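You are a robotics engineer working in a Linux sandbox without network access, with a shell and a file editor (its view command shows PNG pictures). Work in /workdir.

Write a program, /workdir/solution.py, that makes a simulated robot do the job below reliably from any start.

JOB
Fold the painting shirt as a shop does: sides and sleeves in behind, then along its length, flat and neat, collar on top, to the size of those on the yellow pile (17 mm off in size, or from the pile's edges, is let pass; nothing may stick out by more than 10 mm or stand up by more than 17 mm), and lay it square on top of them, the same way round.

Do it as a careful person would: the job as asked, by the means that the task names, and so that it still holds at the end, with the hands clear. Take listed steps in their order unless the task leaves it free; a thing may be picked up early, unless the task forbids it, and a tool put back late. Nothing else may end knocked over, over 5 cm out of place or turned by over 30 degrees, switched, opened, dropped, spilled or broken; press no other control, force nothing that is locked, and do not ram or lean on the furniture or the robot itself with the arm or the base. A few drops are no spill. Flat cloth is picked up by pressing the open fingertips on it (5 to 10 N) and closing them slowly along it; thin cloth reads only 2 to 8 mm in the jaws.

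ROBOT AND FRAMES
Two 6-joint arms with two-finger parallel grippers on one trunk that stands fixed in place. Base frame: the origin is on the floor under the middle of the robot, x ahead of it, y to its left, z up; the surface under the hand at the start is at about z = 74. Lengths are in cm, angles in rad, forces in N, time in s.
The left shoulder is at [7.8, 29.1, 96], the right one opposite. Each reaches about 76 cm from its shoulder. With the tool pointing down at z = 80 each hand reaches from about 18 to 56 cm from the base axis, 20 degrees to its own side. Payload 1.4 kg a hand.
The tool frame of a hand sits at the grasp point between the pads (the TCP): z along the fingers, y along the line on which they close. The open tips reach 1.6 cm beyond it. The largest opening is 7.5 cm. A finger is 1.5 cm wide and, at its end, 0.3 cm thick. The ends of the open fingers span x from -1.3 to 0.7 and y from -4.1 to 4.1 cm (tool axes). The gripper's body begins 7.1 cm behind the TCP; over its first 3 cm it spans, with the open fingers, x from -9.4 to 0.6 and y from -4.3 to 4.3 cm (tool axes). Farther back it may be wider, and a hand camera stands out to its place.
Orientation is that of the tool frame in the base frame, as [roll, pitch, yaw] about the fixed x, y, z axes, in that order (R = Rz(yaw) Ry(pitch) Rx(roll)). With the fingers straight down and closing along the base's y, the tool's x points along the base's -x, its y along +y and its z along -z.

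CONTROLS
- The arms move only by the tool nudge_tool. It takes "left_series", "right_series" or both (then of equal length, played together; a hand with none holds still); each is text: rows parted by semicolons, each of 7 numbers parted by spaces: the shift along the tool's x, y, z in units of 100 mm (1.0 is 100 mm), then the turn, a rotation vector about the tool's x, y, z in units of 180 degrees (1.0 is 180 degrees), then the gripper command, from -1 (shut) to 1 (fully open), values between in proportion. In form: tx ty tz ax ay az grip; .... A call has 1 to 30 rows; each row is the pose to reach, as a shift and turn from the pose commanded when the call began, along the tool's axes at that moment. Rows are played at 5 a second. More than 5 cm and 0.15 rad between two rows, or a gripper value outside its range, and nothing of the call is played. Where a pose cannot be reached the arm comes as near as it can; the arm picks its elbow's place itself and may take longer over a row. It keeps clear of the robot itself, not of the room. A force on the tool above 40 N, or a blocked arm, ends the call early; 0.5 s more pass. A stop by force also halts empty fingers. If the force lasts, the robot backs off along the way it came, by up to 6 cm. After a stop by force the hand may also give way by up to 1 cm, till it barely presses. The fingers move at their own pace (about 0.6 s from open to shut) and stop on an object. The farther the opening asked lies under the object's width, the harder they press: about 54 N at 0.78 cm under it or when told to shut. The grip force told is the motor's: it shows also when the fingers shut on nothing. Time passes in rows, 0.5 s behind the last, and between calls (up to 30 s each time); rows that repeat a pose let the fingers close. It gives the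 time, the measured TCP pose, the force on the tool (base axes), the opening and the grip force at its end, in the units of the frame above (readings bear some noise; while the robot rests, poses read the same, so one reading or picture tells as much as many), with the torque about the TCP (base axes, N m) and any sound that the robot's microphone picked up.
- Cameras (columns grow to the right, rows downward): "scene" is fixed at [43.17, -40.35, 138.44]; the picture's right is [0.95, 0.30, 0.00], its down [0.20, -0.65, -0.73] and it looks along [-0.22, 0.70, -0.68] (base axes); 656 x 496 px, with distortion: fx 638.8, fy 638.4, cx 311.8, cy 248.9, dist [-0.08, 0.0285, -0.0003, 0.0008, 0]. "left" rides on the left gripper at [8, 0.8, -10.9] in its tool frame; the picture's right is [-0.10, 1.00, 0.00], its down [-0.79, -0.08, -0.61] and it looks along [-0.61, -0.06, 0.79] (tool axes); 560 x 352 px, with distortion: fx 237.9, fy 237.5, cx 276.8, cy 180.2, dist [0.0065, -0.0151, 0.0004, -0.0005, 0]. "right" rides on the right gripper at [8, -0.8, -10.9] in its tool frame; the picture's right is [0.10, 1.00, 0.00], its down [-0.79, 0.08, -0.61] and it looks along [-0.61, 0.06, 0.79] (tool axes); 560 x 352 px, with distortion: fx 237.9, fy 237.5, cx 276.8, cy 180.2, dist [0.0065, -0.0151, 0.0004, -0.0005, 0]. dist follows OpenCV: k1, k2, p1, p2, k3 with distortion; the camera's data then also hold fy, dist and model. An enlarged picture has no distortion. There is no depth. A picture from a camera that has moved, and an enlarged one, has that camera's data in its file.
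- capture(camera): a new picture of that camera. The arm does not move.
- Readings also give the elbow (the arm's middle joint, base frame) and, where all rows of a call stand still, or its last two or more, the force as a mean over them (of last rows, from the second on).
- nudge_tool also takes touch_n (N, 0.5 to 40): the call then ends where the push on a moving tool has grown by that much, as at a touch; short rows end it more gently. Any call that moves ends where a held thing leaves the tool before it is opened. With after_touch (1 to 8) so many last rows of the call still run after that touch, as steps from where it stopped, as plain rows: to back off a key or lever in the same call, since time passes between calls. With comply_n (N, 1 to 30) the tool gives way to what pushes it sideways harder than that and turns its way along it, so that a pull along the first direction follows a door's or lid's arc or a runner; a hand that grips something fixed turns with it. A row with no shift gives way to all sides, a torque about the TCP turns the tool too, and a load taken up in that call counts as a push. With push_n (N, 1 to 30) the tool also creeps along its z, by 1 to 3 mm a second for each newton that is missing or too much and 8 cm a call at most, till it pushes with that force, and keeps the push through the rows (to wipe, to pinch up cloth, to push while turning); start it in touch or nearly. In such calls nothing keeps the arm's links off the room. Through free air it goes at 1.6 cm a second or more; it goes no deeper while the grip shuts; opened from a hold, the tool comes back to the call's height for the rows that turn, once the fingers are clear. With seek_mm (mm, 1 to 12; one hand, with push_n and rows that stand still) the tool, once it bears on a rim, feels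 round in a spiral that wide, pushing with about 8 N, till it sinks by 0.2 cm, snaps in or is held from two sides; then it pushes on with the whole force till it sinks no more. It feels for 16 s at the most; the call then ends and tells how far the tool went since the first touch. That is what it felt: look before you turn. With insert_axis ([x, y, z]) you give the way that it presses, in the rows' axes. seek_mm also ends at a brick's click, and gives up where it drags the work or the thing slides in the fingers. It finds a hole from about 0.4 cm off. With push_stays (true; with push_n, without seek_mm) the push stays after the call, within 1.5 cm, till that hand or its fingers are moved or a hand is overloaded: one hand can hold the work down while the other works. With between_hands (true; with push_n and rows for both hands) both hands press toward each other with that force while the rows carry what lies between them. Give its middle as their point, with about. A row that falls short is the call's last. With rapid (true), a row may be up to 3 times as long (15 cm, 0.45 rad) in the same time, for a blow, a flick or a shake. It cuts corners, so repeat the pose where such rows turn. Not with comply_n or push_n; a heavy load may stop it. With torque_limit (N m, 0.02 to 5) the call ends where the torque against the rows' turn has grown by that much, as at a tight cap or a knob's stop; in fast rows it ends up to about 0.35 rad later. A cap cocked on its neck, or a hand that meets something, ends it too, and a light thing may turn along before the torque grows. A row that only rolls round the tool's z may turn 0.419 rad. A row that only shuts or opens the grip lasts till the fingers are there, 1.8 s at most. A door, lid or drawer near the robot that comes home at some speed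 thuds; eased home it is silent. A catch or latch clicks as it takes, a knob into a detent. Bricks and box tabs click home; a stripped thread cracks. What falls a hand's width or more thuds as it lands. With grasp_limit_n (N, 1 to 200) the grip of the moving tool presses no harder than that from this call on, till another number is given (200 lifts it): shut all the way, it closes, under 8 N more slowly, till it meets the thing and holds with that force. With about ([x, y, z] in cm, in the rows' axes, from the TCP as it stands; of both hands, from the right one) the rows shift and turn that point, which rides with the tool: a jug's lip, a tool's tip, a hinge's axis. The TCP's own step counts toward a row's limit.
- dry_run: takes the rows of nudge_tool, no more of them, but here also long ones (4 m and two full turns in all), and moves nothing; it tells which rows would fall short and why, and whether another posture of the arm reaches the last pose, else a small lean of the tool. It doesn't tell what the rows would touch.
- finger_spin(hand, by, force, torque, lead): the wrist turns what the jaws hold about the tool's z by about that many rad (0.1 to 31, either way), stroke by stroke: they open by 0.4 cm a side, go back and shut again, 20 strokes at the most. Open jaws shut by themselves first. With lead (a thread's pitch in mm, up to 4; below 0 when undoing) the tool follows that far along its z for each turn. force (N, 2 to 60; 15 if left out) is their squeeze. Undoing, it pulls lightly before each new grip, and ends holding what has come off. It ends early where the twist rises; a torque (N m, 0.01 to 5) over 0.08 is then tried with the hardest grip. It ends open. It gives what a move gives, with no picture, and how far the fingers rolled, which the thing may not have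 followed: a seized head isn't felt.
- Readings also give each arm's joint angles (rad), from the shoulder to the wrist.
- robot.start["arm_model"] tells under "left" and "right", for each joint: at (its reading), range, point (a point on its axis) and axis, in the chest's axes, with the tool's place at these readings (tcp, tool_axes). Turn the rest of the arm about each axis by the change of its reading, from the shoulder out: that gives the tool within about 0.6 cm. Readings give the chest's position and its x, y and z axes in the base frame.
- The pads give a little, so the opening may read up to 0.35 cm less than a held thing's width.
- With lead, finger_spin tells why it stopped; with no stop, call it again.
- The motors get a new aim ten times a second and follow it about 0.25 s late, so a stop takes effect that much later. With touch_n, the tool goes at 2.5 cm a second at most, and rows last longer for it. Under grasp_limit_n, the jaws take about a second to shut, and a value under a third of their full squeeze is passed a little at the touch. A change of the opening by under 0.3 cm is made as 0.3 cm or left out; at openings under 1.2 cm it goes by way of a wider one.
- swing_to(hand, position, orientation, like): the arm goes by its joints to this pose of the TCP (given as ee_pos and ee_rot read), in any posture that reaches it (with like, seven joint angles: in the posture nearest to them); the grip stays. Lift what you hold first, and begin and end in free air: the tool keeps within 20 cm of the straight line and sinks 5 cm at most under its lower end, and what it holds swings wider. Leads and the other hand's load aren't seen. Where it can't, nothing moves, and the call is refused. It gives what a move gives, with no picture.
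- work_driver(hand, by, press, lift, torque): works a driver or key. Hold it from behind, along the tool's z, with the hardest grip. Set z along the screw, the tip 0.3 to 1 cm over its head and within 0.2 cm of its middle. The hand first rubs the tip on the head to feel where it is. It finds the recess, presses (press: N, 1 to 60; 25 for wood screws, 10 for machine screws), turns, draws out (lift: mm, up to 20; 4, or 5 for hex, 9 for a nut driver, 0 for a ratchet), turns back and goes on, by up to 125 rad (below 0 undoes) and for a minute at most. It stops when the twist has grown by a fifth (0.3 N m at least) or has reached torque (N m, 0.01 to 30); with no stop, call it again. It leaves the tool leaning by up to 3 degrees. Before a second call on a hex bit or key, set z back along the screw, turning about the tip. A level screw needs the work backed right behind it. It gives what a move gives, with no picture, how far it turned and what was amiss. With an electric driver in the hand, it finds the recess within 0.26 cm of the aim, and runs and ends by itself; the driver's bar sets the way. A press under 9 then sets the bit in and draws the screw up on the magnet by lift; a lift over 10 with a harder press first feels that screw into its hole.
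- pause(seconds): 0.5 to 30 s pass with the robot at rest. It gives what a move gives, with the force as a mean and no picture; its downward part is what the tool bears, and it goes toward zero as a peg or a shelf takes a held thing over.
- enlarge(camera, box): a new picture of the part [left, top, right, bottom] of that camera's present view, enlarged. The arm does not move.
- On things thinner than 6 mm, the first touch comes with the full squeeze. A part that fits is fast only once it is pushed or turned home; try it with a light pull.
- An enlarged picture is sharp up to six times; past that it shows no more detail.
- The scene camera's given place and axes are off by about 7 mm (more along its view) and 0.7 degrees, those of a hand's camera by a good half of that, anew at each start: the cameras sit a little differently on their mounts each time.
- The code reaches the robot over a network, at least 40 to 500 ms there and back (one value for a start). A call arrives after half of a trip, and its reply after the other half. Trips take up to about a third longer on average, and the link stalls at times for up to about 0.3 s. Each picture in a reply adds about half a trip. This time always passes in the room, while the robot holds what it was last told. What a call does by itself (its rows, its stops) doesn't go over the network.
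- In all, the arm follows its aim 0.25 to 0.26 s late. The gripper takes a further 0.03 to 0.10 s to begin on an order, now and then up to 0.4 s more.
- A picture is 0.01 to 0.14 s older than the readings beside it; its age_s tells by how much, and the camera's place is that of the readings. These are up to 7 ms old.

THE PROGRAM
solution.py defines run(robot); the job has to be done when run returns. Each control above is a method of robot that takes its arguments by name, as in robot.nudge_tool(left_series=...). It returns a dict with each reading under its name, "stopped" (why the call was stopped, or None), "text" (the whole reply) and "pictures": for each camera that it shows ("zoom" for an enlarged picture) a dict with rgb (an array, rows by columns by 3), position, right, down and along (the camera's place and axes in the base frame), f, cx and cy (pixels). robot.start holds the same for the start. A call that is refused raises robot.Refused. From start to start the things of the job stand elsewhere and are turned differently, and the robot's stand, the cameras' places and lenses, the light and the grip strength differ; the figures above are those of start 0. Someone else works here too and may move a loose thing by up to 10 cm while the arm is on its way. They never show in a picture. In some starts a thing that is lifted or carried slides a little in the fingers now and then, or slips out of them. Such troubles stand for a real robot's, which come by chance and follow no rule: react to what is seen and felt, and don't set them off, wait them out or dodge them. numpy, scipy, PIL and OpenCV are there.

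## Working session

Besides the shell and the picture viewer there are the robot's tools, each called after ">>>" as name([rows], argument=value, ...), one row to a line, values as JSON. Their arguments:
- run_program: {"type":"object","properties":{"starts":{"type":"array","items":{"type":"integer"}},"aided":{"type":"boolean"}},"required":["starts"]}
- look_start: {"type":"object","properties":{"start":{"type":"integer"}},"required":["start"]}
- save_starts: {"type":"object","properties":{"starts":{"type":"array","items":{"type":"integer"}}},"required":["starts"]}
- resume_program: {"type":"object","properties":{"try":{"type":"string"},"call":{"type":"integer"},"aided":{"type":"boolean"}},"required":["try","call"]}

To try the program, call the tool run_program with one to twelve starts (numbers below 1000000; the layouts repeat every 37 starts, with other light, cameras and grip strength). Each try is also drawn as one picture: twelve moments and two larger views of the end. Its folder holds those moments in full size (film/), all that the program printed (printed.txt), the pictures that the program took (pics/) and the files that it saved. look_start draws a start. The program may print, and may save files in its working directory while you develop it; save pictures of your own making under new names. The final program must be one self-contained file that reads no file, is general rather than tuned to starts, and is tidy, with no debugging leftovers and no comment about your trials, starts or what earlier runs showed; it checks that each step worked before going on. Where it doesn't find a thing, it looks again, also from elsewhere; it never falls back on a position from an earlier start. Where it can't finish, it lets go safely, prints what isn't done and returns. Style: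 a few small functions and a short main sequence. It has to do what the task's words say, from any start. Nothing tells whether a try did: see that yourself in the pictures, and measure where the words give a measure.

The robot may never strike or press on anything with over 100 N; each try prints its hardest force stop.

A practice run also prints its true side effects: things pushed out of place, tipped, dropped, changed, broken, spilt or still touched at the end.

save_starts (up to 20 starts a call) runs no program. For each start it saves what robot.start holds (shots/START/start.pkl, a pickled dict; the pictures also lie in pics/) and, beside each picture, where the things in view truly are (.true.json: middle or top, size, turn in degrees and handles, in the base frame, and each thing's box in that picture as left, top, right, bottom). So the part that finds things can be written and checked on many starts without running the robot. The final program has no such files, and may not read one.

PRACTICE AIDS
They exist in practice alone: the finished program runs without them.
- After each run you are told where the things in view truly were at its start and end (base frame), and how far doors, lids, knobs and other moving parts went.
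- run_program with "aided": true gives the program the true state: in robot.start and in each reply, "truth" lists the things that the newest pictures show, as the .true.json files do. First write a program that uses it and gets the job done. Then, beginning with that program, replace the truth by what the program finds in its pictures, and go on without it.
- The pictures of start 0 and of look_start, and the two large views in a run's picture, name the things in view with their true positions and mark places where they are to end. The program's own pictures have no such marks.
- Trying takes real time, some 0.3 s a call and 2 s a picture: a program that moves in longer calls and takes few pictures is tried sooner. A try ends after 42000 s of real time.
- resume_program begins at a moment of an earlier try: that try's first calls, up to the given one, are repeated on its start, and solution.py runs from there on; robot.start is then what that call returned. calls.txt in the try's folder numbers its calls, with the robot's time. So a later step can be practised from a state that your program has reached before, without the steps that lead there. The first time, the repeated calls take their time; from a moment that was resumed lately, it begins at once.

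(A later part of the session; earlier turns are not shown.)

```bash
cd /workdir; wc -l src/*; cat src/core.py src/plan.py
```

```text
  389 src/core.py
   51 src/dbg.py
   22 src/e1.py
  175 src/job.py
  242 src/plan.py
  191 src/see.py
 1070 total
import re
from itertools import product

import cv2
import numpy as np
from scipy import ndimage as ndi
from scipy.optimize import least_squares
from scipy.spatial.transform import Rotation

TABLE = 74.0
CLOTH = 74.25
UP = np.array([0.0, 0.0, 1.0])
TIP = np.array([0.2, 0.0, 1.6])     # between the fingertips, in tool axes
OPEN = 7.5
EMPTY = 0.1     # shut jaws that read less than this hold nothing
JOINTS = [0, 1, 3, 4, 5, 6]
STIFFNESS = np.array([260, 260, 200, 45, 28, 28]) * 100.0     # N cm per rad
DEGREE = np.radians(1)
# An arm's errors: joint offsets, its mount, its camera's mount, and each joint's share of its lag.
USUAL_ERRORS = np.r_[np.zeros(10), -0.6 * DEGREE, np.zeros(7), [0.3] * 6]
ERROR_SPREAD = np.r_[DEGREE * np.array([0.5, 0.7, 0.6, 2.5, 1.5, 2]), 0.7, 0.4, 0.4,
                     DEGREE * np.array([0.4, 0.6, 0.1]), [0.3] * 3, [0.3 * DEGREE] * 3, [0.2] * 6]
PARKED = np.array([-0.3, -0.1, 1.9, 1.1, 1.57, 0.0])
# Half outline of the spread shirt: (from the hem, from the centre line).
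HALF = np.array([(0, 16.65), (26.4, 16.65), (24.8, 20.7), (33.9, 26.1), (41, 14.5),
                 (44.2, 6.4), (45.2, 5.4), (44, 3.5), (43.5, 0)])
OUTLINE = np.r_[HALF, (HALF[:-1] * [1, -1])[::-1]]
EYES = np.array([32.7, 0.0])
# Outline of a folded shirt of the pile, from its middle, and the heights at which such outlines lie.
HALF_FOLDED = np.array([(-11, 2), (-10.6, 7.6), (-9.8, 8.4), (-3, 8.9), (8.1, 9.05), (9.2, 7.9),
                        (9.8, 6), (11, 4.9), (10, 3), (9.7, 0)])
FOLDED = np.r_[HALF_FOLDED, (HALF_FOLDED[:-1] * [1, -1])[::-1]]
FOLDED_EYES = np.array([-0.45, 0.25])
# Where the hands' cameras look at the spread shirt from: (back, outward, up, wrist roll).
OUTLOOKS = ((15, 14, 40, -1.4), (6, 8, 36, -1.7), (20, 6, 30, -0.4), (22, -4, 34, 0.7), (14, -18, 30, -0.6),
            (10, 0, 26, 0.9), (2, 4, 34, 1.7), (18, 14, 44, 1.4), (10, 18, 27, 1.7))
LAYERS = (75.2, 77.3, 79.6)
PILE_SEARCH = np.array([(38, -40, TABLE), (52, -25, TABLE), (40, 35, TABLE)])


class Failed(Exception):
    """A step could not be done."""


# ---------------------------------------------------------------- geometry

def turn(vector):
    return cv2.Rodrigues(np.asarray(vector, float))[0]


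def turn_vector(matrix):
    return Rotation.from_matrix(matrix).as_rotvec()


def unit(vector):
    return vector / np.linalg.norm(vector, axis=-1, keepdims=True)


def heading(angle):
    return np.array([np.cos(angle), np.sin(angle), 0.0])


class Frame:
    """A place on the table: u points toward the collar, v to the left of it."""

    def __init__(self, x, y, angle):
        self.origin = np.array([x, y, TABLE])
        self.angle = angle
        self.u, self.v = heading(angle), heading(angle + np.pi / 2)

    def at(self, a, b, height=0.0):
        return self.origin + a * self.u + b * self.v + height * UP

    def local(self, points):
        return (points - self.origin) @ np.array([self.u, self.v]).T

    def moved(self, a, b, angle=0.0):
        return Frame(*self.at(a, b)[:2], self.angle + angle)

    def way_to(self, other):
        return np.r_[self.local(other.origin), other.angle - self.angle]

    def values(self):
        return [*self.origin[:2], self.angle]


def outside(points, polygon):
    """Signed distance of each point from a clockwise polygon; outside is positive."""
    sides = np.roll(polygon, -1, 0) - polygon
    rel = points[:, None] - polygon
    share = np.clip((rel * sides).sum(2) / (sides * sides).sum(1), 0, 1)
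    gap = rel - share[..., None] * sides
    length = np.linalg.norm(gap, axis=2)
    i, k = np.arange(len(points)), length.argmin(1)
    return length[i, k] * np.sign(gap[i, k, 1] * sides[k, 0] - gap[i, k, 0] * sides[k, 1])


def minimise(miss, seed, low, high):
    """Least squares within bounds; miss takes a stack of trial values."""
    def slope(x):
        values = miss(x + 1e-6 * np.eye(len(x) + 1, len(x)))
        return (values[:-1] - values[-1]).T / 1e-6
    return least_squares(lambda x: miss(x[None])[0], np.clip(seed, low + 1e-3, high - 1e-3), slope,
                         (low, high), max_nfev=40, ftol=1e-3, xtol=1e-5).x


# -------------------------------------------------------------------- arms

class Arm:
    """Kinematics of one arm, with the errors of its joints, its mount and its camera's mount."""

    def __init__(self, name, start):
        model = start["arm_model"][name]
        self.name, self.side = name, 1 if name == "left" else -1
        chest = np.array(start["chest position"])
        self.zero = np.array(model["at"])[JOINTS]
        self.low, self.high = np.array(model["range"])[JOINTS].T
        self.points = np.array(model["point"])[JOINTS] + chest
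        self.axes = np.array([unit(a) for a in np.array(model["axis"])[JOINTS]])
        self.tool = Rotation.from_matrix(np.array(model["tool_axes"]).T).as_matrix()
        self.tip = np.array(model["tcp"]) + chest + self.tool @ TIP
        self.errors = USUAL_ERRORS
        self.read(start)
        self.aim, self.opening = self.joints, OPEN
        tip, axes = self.forward(self.joints)
        eye, view = given_pose(start["pictures"][name])
        self.eye, self.view = axes.T @ (eye - tip), axes.T @ view

    def read(self, reply):
        self.joints = np.array(reply[self.name + "_joint angles"])[JOINTS]
        self.force = np.array(reply[self.name + "_ft_force"])
        self.width = reply[self.name + "_grip_width"]

    def chain(self, joints, errors):
        """Fingertips, tool axes and a point on each joint, for one posture or a stack of them."""
        angles = (joints + errors[:6] - self.zero)[..., None, None]
        cross = np.cross(np.eye(3), self.axes[:, None])
        spins = np.eye(3) + np.sin(angles) * cross + (1 - np.cos(angles)) * (cross @ cross)
        rot, points = turn(errors[9:12]), [self.points[0] + errors[6:9] + 0 * angles[..., 0, 0, :]]
        for i, link in enumerate(np.diff(np.r_[self.points, [self.tip]], axis=0)):
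            rot = rot @ spins[..., i, :, :]
            points.append(points[-1] + rot @ link)
        return points[-1], rot @ self.tool, np.stack(points, axis=-2)

    def forward(self, joints):
        """The fingertips and the tool's axes, as the robot reads them."""
        return self.chain(joints, 0 * self.errors)[:2]

    def true(self, joints):
        """The fingertips and the tool's axes, as they truly are."""
        return self.chain(joints, self.errors)[:2]

    def pose(self):
        return self.true(self.joints + self.errors[18:] * (self.aim - self.joints))

    def rows_between(self, first, second):
        (p, a), (q, b) = self.forward(first), self.forward(second)
        return 1 + int(max(np.linalg.norm(q - p) / 4.5, np.linalg.norm(turn_vector(a.T @ b)) / 0.14))

    def camera(self, joints, errors):
        tip, axes = self.chain(joints, errors)[:2]
        return tip + axes @ (self.eye + errors[12:15]), axes @ turn(errors[15:18]) @ self.view

    def solve(self, tip, axes, seed):
        """The joint readings that truly give this pose, as nearly as the arm can."""
        def miss(joints):
            at, rot = self.true(joints)
            return np.c_[at - tip, 6 * (rot - axes).reshape(-1, 9)]
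        return minimise(miss, seed, self.low + 0.005, self.high - 0.005)

    def shifted(self, joints, shift):
        tip, axes = self.true(joints)
        return self.solve(tip + shift, axes, joints)

    def pressing(self, joints, force):
        """The aim that makes the soft joints press straight down with this force."""
        levers = (self.forward(joints + 1e-6 * np.eye(6))[0] - self.forward(joints)[0])[:, 2] / 1e-6
        return np.clip(joints - force * levers / STIFFNESS, self.low + 0.005, self.high - 0.005)

    def solve_view(self, eye, target, roll):
        """Joint readings that put the camera near eye, with target above the fingers."""
        def miss(joints):
            at, view = self.camera(joints, self.errors)
            sight = view @ unit(np.array([0, -0.36, 1.0]))
            return np.c_[at - eye, 100 * (sight - unit(target - at)), 4 * (joints[:, 5] - roll)]
        return minimise(miss, [0.3, 0.3, 1.4, 1.2, 1.5, roll], self.low + 0.06, self.high - 0.06)

    def solve_top_view(self, target, bearing, height):
        """Joint readings that put the camera over target, the fingers pointing along bearing."""
        def miss(joints):
            at, view = self.camera(joints, self.errors)
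            sight = view @ unit(np.array([0, -0.28, 1.0]))
            return np.c_[(at - target - height * UP) * [0.5, 0.5, 1], 100 * (sight - unit(target - at)),
                         40 * view[..., 0] @ heading(bearing), 60 * np.maximum(0.5 - joints[:, 2], 0)]
        away = target - self.points[0]
        seed = [-self.side * np.arctan2(away[1], away[0]), 0.3, 1.2, 0.6, 1.57, 0]
        return minimise(miss, seed, self.low + 0.06, self.high - 0.06)


def hand_axes(yaw, lean=0.0, tilt=0.0):
    """Fingers down, the camera looking along yaw; leant that way, then tilted to its left."""
    return turn(UP * yaw) @ turn([tilt, 0, 0]) @ turn([0, -lean, 0]) @ np.diag([-1.0, 1.0, -1.0])


class Rig:
    """Both arms, moved by the true poses of their fingertips."""

    def __init__(self, robot):
        self.robot = robot
        self.left, self.right = self.arms = [Arm(name, robot.start) for name in ("left", "right")]
        self.pile = self.scene = None

    def take(self, reply, moved):
        """Note the readings; gives why the move ended early, if it did."""
        for arm in self.arms:
            arm.read(reply)
        self.t = reply["t"]  #DEBUG
        why = reply["stopped"] or ("out of reach" if "out of reach" in reply["text"] else None)
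        if why:
            print("STOP", why[:90], [(a.width, a.force.tolist()) for a in moved])  #DEBUG
            for arm in moved:
                arm.aim = arm.joints
        return why

    def swing(self, arm, joints):
        tip, axes = arm.forward(joints)
        reply = self.robot.swing_to(
            hand=arm.name, position=(tip - axes @ TIP).tolist(),
            orientation=Rotation.from_matrix(axes).as_euler("xyz").tolist(),
            like=np.insert(joints, 2, 0.0).tolist())
        arm.aim = joints
        if self.take(reply, [arm]):
            raise Failed("the %s arm was stopped on its way" % arm.name)

    def series(self, arm, rows):
        tip0, axes0 = arm.forward(arm.aim)
        text = []
        for *joints, opening in rows:
            tip, axes = arm.forward(joints)
            shift = axes0.T @ (tip - axes @ TIP - tip0) + TIP
            row = [*shift / 10, *turn_vector(axes0.T @ axes) / np.pi, 2 * opening / OPEN - 1]
            text.append(" ".join("%.5f" % value for value in row))
        return "; ".join(text)

    def play(self, rows, false_alarms=4):
        """Play {arm: [(joints, opening), ...]}, adding rows where a step is too long."""
        full = {arm: [np.r_[arm.aim, arm.opening]] for arm in rows}
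        for step in zip(*rows.values()):
            count = max(arm.rows_between(full[arm][-1][:6], row[0]) for arm, row in zip(rows, step))
            for arm, row in zip(rows, step):
                full[arm].extend(np.linspace(full[arm][-1], np.r_[row], count + 1)[1:])
        for first in range(1, len(full[arm]), 30):
            part = {arm: full[arm][first:first + 30] for arm in rows}
            reply = self.robot.nudge_tool(**{arm.name + "_series": self.series(arm, part[arm]) for arm in rows})
            for arm in rows:
                arm.aim, arm.opening = part[arm][-1][:6], part[arm][-1][6]
            why = self.take(reply, rows)
            if why and false_alarms and "left the tool" in why and min(arm.width for arm in rows) > EMPTY:
                done = first + int(re.search(r"row (\d+)|$", why)[1] or len(part[arm])) - 1
                return self.play({arm: [(row[:6], row[6]) for row in full[arm][done:]] for arm in rows}, false_alarms - 1)
            if why:
                raise Failed("a move ended early: " + why)


# ------------------------------------------------------------------ vision

def given_pose(picture):
    axes = np.array([picture["right"], picture["down"], picture["along"]]).T
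    return np.array(picture["position"], float), Rotation.from_matrix(axes).as_matrix()


def rays(picture, pixels):
    if not len(pixels):
        return np.zeros((0, 3))
    lens = np.array([[picture["f"], 0, picture["cx"]],
                     [0, picture.get("fy", picture["f"]), picture["cy"]], [0, 0, 1]])
    flat = cv2.undistortPoints(np.asarray(pixels, float).reshape(-1, 1, 2), lens,
                               np.array(picture.get("dist", np.zeros(5)), float))[:, 0]
    return np.c_[flat, np.ones(len(flat))]


def on_plane(sights, camera, height):
    eye, view = camera
    world = sights @ view.T
    return eye + world * ((height - eye[2]) / np.minimum(world[:, 2], -1e-3))[:, None]


def colours(picture):
    """Masks of the yellow cloth and of the table, and how yellow each pixel is."""
    red, green, blue = cv2.split(cv2.GaussianBlur(picture["rgb"].astype(np.float32), (0, 0), 0.8))
    warmth = (red - blue) / (red + blue + 10)
    cloth = ndi.binary_dilation((warmth > 0.2) & (green > 1.3 * blue), iterations=2) & (warmth > 0.1)
    table = (red < 0.85 * green) & (red < 0.85 * blue) & (green > 35)
    return ndi.binary_opening(cloth, iterations=2), table, red - blue


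def edge_sights(picture):
    """Lines of sight to where yellow cloth borders on the table."""
    cloth, table, yellow = colours(picture)
    row, col = np.nonzero(cloth & ~ndi.binary_erosion(cloth, border_value=1))
    slope = np.gradient(cv2.GaussianBlur(cloth.astype(np.float32), (0, 0), 2))
    out = -np.array([slope[0][row, col], slope[1][row, col]])
    out /= np.linalg.norm(out, axis=0) + 1e-9
    at = np.array([row, col], float)
    keep = np.all([ndi.map_coordinates(table, at + d * out, order=0) for d in (4, 6)], axis=0)
    at, out = at[:, keep], out[:, keep]
    across = at[..., None] + out[..., None] * np.arange(-3, 3.1, 0.5)
    level = ndi.map_coordinates(yellow, across, order=1, mode="nearest")
    level = np.clip((level - level[:, -1:]) / (level[:, :1] - level[:, -1:] + 1e-6), 0, 1)
    return rays(picture, (at + (level.sum(1) / 2 - 3.25) * out)[::-1].T)


def eye_sights(picture):
    """Lines of sight to what is white within yellow cloth: the eyes of the printed owl."""
    red, green, blue = cv2.split(picture["rgb"].astype(np.float32))
    inside = ndi.binary_erosion(ndi.binary_fill_holes(colours(picture)[0]), iterations=4)
    around = cv2.medianBlur(picture["rgb"], 41)
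    row, col = np.nonzero(inside & (blue > 0.62 * red) & (green > around[..., 1]) & (blue > 1.6 * around[..., 2]))
    return rays(picture, np.c_[col, row])


def fingertip_sights(pictures):
    """Lines of sight to the two open fingertips: what stays grey in all of a hand's pictures."""
    colour = np.mean([np.ptp(p["rgb"].astype(np.float32), axis=2) for p in pictures], axis=0)
    colour = cv2.GaussianBlur(colour, (0, 0), 0.7)
    cx, cy, f = (pictures[0][key] for key in ("cx", "cy", "f"))
    tips = []
    for side in (-1, 1):
        left, top = int(cx + side * 0.27 * f) - 35, int(cy - 0.13 * f) - 35
        window = colour[top:top + 80, left:left + 70]
        labels = ndi.label(window < (np.median(window[:10]) + np.percentile(window, 5)) / 2)[0]
        row, col = np.nonzero(labels == np.bincount(labels[-1])[1:].argmax() + 1)
        tips.append((left + col[row <= row.min() + 2].mean(), top + row.min() - 0.5))
    return rays(pictures[0], tips)


class View:
    """A picture from a hand's camera, with the arm's posture."""

    def __init__(self, rig, arm):
        self.picture = rig.robot.capture(camera=arm.name)["pictures"][arm.name]
        self.arm, self.joints, self.lag = arm, arm.joints, arm.aim - arm.joints
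        self.edges, self.eyes = edge_sights(self.picture), eye_sights(self.picture)

    def camera(self, errors=None):
        errors = self.arm.errors if errors is None else errors
        return self.arm.camera(self.joints + errors[18:] * self.lag, errors)


def scene_masks(rig):
    return colours(rig.robot.capture(camera="scene")["pictures"]["scene"])[:2]


def disturbed(rig):
    """Whether the fixed camera shows cloth and table to have changed places since the last look."""
    (cloth, table), (cloth_now, table_now) = rig.scene, scene_masks(rig)
    print('changed', [ndi.binary_erosion(m, iterations=2).sum() for m in (cloth & table_now, table & cloth_now)])  #DEBUG
    return ndi.binary_erosion(cloth & table_now | table & cloth_now, iterations=2).sum() > 300


def thin(items, count):
    return items[::max(1, len(items) // count)]


def edge_points(views, height):
    return np.concatenate([on_plane(view.edges[::2], view.camera(), height) for view in views])


def eye_point(views, height, near, within=5):
    """Where the owl's eyes are, if they show near this place."""
    points = np.concatenate([on_plane(view.eyes, view.camera(), height) for view in views])
    points = points[np.linalg.norm((points - near)[:, :2], axis=1) < within]
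    return points.mean(0) if len(points) > 30 else None


def robust_fit(terms, guess, spread, scales):
    """Gauss-Newton over terms (indices, function), held to guess by spread; outliers fade out."""
    x = np.array(guess, float)
    for scale in scales:
        normal, pull = np.eye(len(x)), (guess - x) / spread
        for index, function in terms:
            miss = function(x[index])
            slope = np.array([function(x[index] + nudge) - miss
                              for nudge in np.diag(spread[index] * 1e-5)]) / 1e-5
            weighted = slope / (1 + (miss / scale) ** 2) / scale ** 2
            normal[np.ix_(index, index)] += weighted @ slope.T
            pull[index] -= weighted @ miss
        x += spread * np.linalg.solve(normal, pull)
    return x


# ---------------------------------------------------------------- planning

# Balls that cover the hand (place in tool axes, radius) and the arm (link, along, above, radius).
HAND = np.array([(9, 0, -13.8, 1.9), (4, 0, -13.5, 1), (-1.5, 5, -8.8, 1.5), (-1.5, -5, -8.8, 1.5),
                 (-8.4, 3.5, -8.4, 2.1), (-8.4, -3.5, -8.4, 2.1), (-4.5, 0, -11, 3.5), (-4.6, 0, -18, 3.7)])
LINKS = np.array([(1, 11, 0, 3.7), (1, 16, 0, 3.7), (1, 21.5, 0.8, 5.2), (2, 1.5, 3.5, 7.5), (2, 11, 3, 3.8),
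                  (2, 16, 2.5, 3.8), (2, 22, 0.8, 4.7), (3, 0.7, -0.3, 5.1), (3, 7.4, 3.1, 3.7), (3, 9.9, 2.3, 3.8)])
RADII = np.r_[HAND[:, 3], LINKS[:, 3]]


def balls(arm, joints, true=False):
    tip, axes, points = arm.chain(np.atleast_2d(joints), true * arm.errors)
    link = LINKS[:, 0].astype(int)
    along = unit(np.diff(points, axis=1))
    above = np.cross(along, unit(np.cross(UP, along[:, :1])))
    return np.concatenate([tip[:, None] + HAND[:, :3] @ axes.swapaxes(1, 2),
                           points[:, link] + along[:, link] * LINKS[:, 1:2] + above[:, link] * LINKS[:, 2:3]], 1)


def box_gaps(centres, low, high):
    return np.linalg.norm(centres - np.clip(centres, low, high), axis=-1) - RADII


def arm_gaps(first, second):
    return (np.linalg.norm(first[:, :, None] - second[:, None], axis=3) - RADII).min(2) - RADII


def intrusion(rig, postures):
    """How much too near each ball is to the table, the wall, the pile, the trunk or the other arm."""
    read = [balls(arm, joints) for arm, joints in postures.items()]
    gaps = []
    for (arm, joints), centres in zip(postures.items(), read):
        true = balls(arm, joints, True)
        gaps += [true[..., 2] - RADII - TABLE - 1.2, 48 - true[..., 1] - RADII]
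        if rig.pile:
            on_pile = np.concatenate([rig.pile.local(true), true[..., 2:]], axis=2)
            gaps += [box_gaps(on_pile, [-12, -10, 0], [12, 10, 78.2]) - 1.2]
        gaps += [box_gaps(points, [-20, -49, 0], [15, 49, 85.3]) - 2.3 for points in (true, centres)]
        gaps += [box_gaps(centres, [6, y, 0], [6, y, 97])[:, :count] - radius
                 for y, count, radius in ((30 * arm.side, len(HAND), 7), (-30 * arm.side, None, 9.5))]
    if len(read) == 2:
        apart = arm_gaps(*read)
        gaps += [apart - 2.2, 0.025 * (apart.min(1, keepdims=True) - 8)]
    return np.maximum(-np.concatenate(gaps, axis=1), 0)


def reach(rig, goals, seeds, level=False):
    """Joints that bring each hand's fingertips to its goal (tip, axes), leaning as they must."""
    def miss(stack):
        postures = dict(zip(goals, np.split(stack, len(goals), axis=1)))
        terms = [8 * intrusion(rig, postures)]
        for arm, joints in postures.items():
            (tip, axes), (at, rot) = goals[arm], arm.true(joints)
            terms += [4 * (at - tip), (rot - axes)[..., 1] * ([6, 6, 80] if level else 3),
                      1.5 * (rot - axes)[..., 2], 60 * np.maximum(0.5 - joints[:, 2:3], 0)]
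        return np.concatenate(terms + [0.15 * (stack - seed)], axis=1)
    seed = np.concatenate([seeds[arm] for arm in goals])
    low, high = np.concatenate([(arm.low + 0.04, arm.high - 0.04) for arm in goals], axis=1)
    best = minimise(miss, seed, low, high)
    return dict(zip(goals, np.split(best, len(goals)))), np.linalg.norm(miss(best[None])[0, :-len(seed)])


def first_guess(arm, tip, yaw):
    away = tip - arm.points[0]
    bearing = np.arctan2(away[1], away[0])
    roll = (yaw - bearing + np.pi) % (2 * np.pi) - np.pi
    return np.array([-arm.side * bearing, 0.8, 1.5, 0.7, 1.57, arm.side * roll])


def between(keys, counts):
    """The first key, then the rows from each key to the next, counts of them each time."""
    return np.concatenate([keys[:1]] + [np.linspace(a, b, n + 1)[1:] for a, b, n in zip(keys, keys[1:], counts)])


def line(middle, yaw, tilt=0.0, slope=0.0, taut=0.0):
    """A row of a plan: a line that the hands hold, pulling it taut by so much at each end."""
    return np.array([*middle, yaw, tilt, slope, taut])


def line_goals(grips, row, aside=0.0):
    """Poses of the hands that hold the line at {arm: (offset from its middle, lean, roll)}."""
    *middle, yaw, tilt, slope, taut = row
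    along = unit(heading(yaw) + slope * UP)
    return {arm: (middle + (offset + np.sign(offset) * taut) * along + [0, aside * arm.side, 0],
                  hand_axes(yaw, lean, tilt) @ turn(UP * roll)) for arm, (offset, lean, roll) in grips.items()}


def first_postures(rig, grips, row):
    """Postures for the first row, found by bringing the hands in from their own sides."""
    postures = {arm: first_guess(arm, tip, row[3] + grips[arm][2]) for arm, (tip, _) in line_goals(grips, row, 16).items()}
    for aside in (16, 8, 3, 0):
        postures, miss = reach(rig, line_goals(grips, row, aside), postures, level=aside < 5)
    return postures, miss


def trace(rig, grips, rows, postures, miss, level):
    path, misses = [postures], [miss]
    for row in rows[1:]:
        postures, miss = reach(rig, line_goals(grips, row), postures, level)
        path.append(postures)
        misses.append(miss)
    return path, np.array(misses)


def holds(rig, row, choices):
    """(grips, postures, miss) for each choice {arm: (offset, lean)} and both ways round of each hand."""
    every = [{arm: (*choice[arm], roll) for arm, roll in zip(choice, rolls)}
             for choice in choices for rolls in product((0, np.pi), repeat=len(choice))]
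    return sorted(((grips, *first_postures(rig, grips, row)) for grips in every), key=lambda hold: hold[2])


def plan(rig, rows, choices, level=False):
    """The best path of postures along rows, among the choices of hold."""
    starts = holds(rig, rows[0], choices)
    paths = [trace(rig, grips, rows, postures, miss, level) for grips, postures, miss in starts if miss < starts[0][2] + 1]
    path, misses = min(paths, key=lambda found: found[1][0] + found[1].max() + found[1].mean())
    print('plan', len(paths), misses[0].round(1), misses.max().round(1), misses.argmax(), misses[-1].round(1), 'gap', len(path[0]) > 1 and np.min([arm_gaps(*[balls(a, q) for a, q in p.items()]).min() for p in path]).round(1))  #DEBUG
    if misses.max() > 6:
        raise Failed("the hands do not reach")
    return path


def shifted(postures, shift):
    return {arm: arm.shifted(joints, shift) for arm, joints in postures.items()}


def follow(rig, path, opening=0.0):
    """Move along path; where one arm comes after the other, in steps too short to catch it up."""
    steps = [{arm: arm.aim for arm in path[0]}]
    for postures in path:
        last, count = steps[-1], 1
        if len(postures) == 2:
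            ends = [balls(arm, [last[arm], postures[arm]]) for arm in postures]
            gaps = arm_gaps(ends[0][[0, 1, 0, 1]], ends[1][[0, 1, 1, 0]]).min(1)
            count = int(np.clip(1 + 3.5 * (gaps[:2].min() - gaps.min()) / max(gaps[:2].min() - 1, 1), 1, 5))
        steps += [{arm: last[arm] + (postures[arm] - last[arm]) * (i + 1) / count for arm in last} for i in range(count)]
    rig.play({arm: [(postures[arm], opening) for postures in steps[1:]] for arm in path[0]})


def travel(rig, arm, joints):
    """Swing to a posture, unless the way there comes too near something."""
    near = intrusion(rig, {arm: np.linspace(arm.aim, joints, 14)}).max(1)
    if near.max() > near[0] + 0.6:
        print('travel via', arm.name, arm.aim.round(2), joints.round(2))  #DEBUG
        return False
    try:
        rig.swing(arm, joints)
    except rig.robot.Refused as e:
        print('refused', arm.name, joints.round(2), str(e)[:200])  #DEBUG
        return False
    return True


def park(rig):
    for arm in rig.arms + rig.arms[:1]:
        if abs(arm.aim - PARKED).max() > 0.05:
            travel(rig, arm, PARKED)


def set_opening(rig, arms, opening):
    if any(arm.opening != opening for arm in arms):
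        follow(rig, [{arm: arm.aim for arm in arms}], opening)


def approach(rig, poses, seeds, opening):
    """Bring the hands above these poses, each from its own side, the nearer one first."""
    set_opening(rig, poses, opening)
    for aside in (5, 10, 16):
        goals = {arm: (tip + [0, aside * arm.side, 9], axes) for arm, (tip, axes) in poses.items()}
        above = reach(rig, goals, seeds)[0]
        if all(travel(rig, arm, above[arm]) for arm in sorted(poses, key=lambda arm: poses[arm][0][0])):
            return
    raise Failed("the hands found no way to the shirt")


def press(rig, touch, force, free, opening):
    """Press the open fingertips down from the postures in which they touch, until they bear this force."""
    push, rows = dict.fromkeys(touch, force), [touch]
    for _ in range(4):
        follow(rig, rows + [{arm: arm.pressing(touch[arm], push[arm]) for arm in touch}], opening)
        print('press', *['%s %.2f %.1f %.1f' % (a.name, push[a], a.pose()[0][2] - TABLE, a.force[2] - free[a]) for a in touch])  #DEBUG
        short = {arm: force - (arm.force[2] - free[arm]) for arm in touch}
        if max(short.values()) < 2.5:
            break
        push, rows = {arm: push[arm] + short[arm] for arm in touch}, []


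def pinch(rig, postures, opening, force, thickness):
    """Press the open fingertips on the cloth and close them along it, until they hold this much."""
    poses = {arm: arm.true(joints) for arm, joints in postures.items()}
    approach(rig, poses, postures, opening)
    follow(rig, [shifted(postures, height * UP) for height in (4, 2.5)], opening)
    if disturbed(rig):
        raise Failed("something was moved")
    free = {arm: arm.force[2] for arm in postures}
    touch = {arm: arm.shifted(postures[arm], (poses[arm][0] - arm.pose()[0]) * [0.7, 0.7, 0] + 0.35 * UP)
             for arm in postures}
    widths = np.r_[np.arange(opening, 0, -0.7)[1:], 0]
    for harder in (0, 2, 4):
        press(rig, touch, force + harder, free, opening)
        try:
            rig.play({arm: [(arm.shifted(arm.aim, UP * 0.03 * (i % 2)), width) for i, width in enumerate(widths, 1)]
                      for arm in touch})
        except Failed:
            continue
        print('shut', rig.t, *['%s %.2f %s' % (a.name, a.width, (a.pose()[0] - poses[a][0]).round(1)) for a in postures])  #DEBUG
        touch = {arm: joints for arm, joints in touch.items() if arm.width < thickness}
        if not touch:
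            break
    check_hold(rig)


def check_hold(rig):
    if min(arm.width for arm in rig.arms) < EMPTY:
        raise Failed("a hand holds no cloth")


def withdraw(rig):
    """Open the hands where they are, lift them clear and park them."""
    arms = [arm for arm in rig.arms if abs(arm.aim - PARKED).max() > 0.05]
    for lift in (0, 5, 7) if arms else ():
        aims = {arm: arm.aim for arm in arms}
        goals = {arm: (arm.true(arm.aim)[0] + lift * UP, arm.true(arm.aim)[1]) for arm in arms}
        try:
            follow(rig, [reach(rig, goals, aims)[0] if lift else aims], max(3, *(arm.opening for arm in arms)))
        except (Failed, rig.robot.Refused):
            continue
    park(rig)


def attempt(rig, step, *arguments):
    """Do a step and park the hands; if it fails, let go first. Tells whether it went through."""
    try:
        step(rig, *arguments)
    except (Failed, rig.robot.Refused) as error:
        print("Drawing back:", error)
        withdraw(rig)
        return False
    park(rig)
    return True
```

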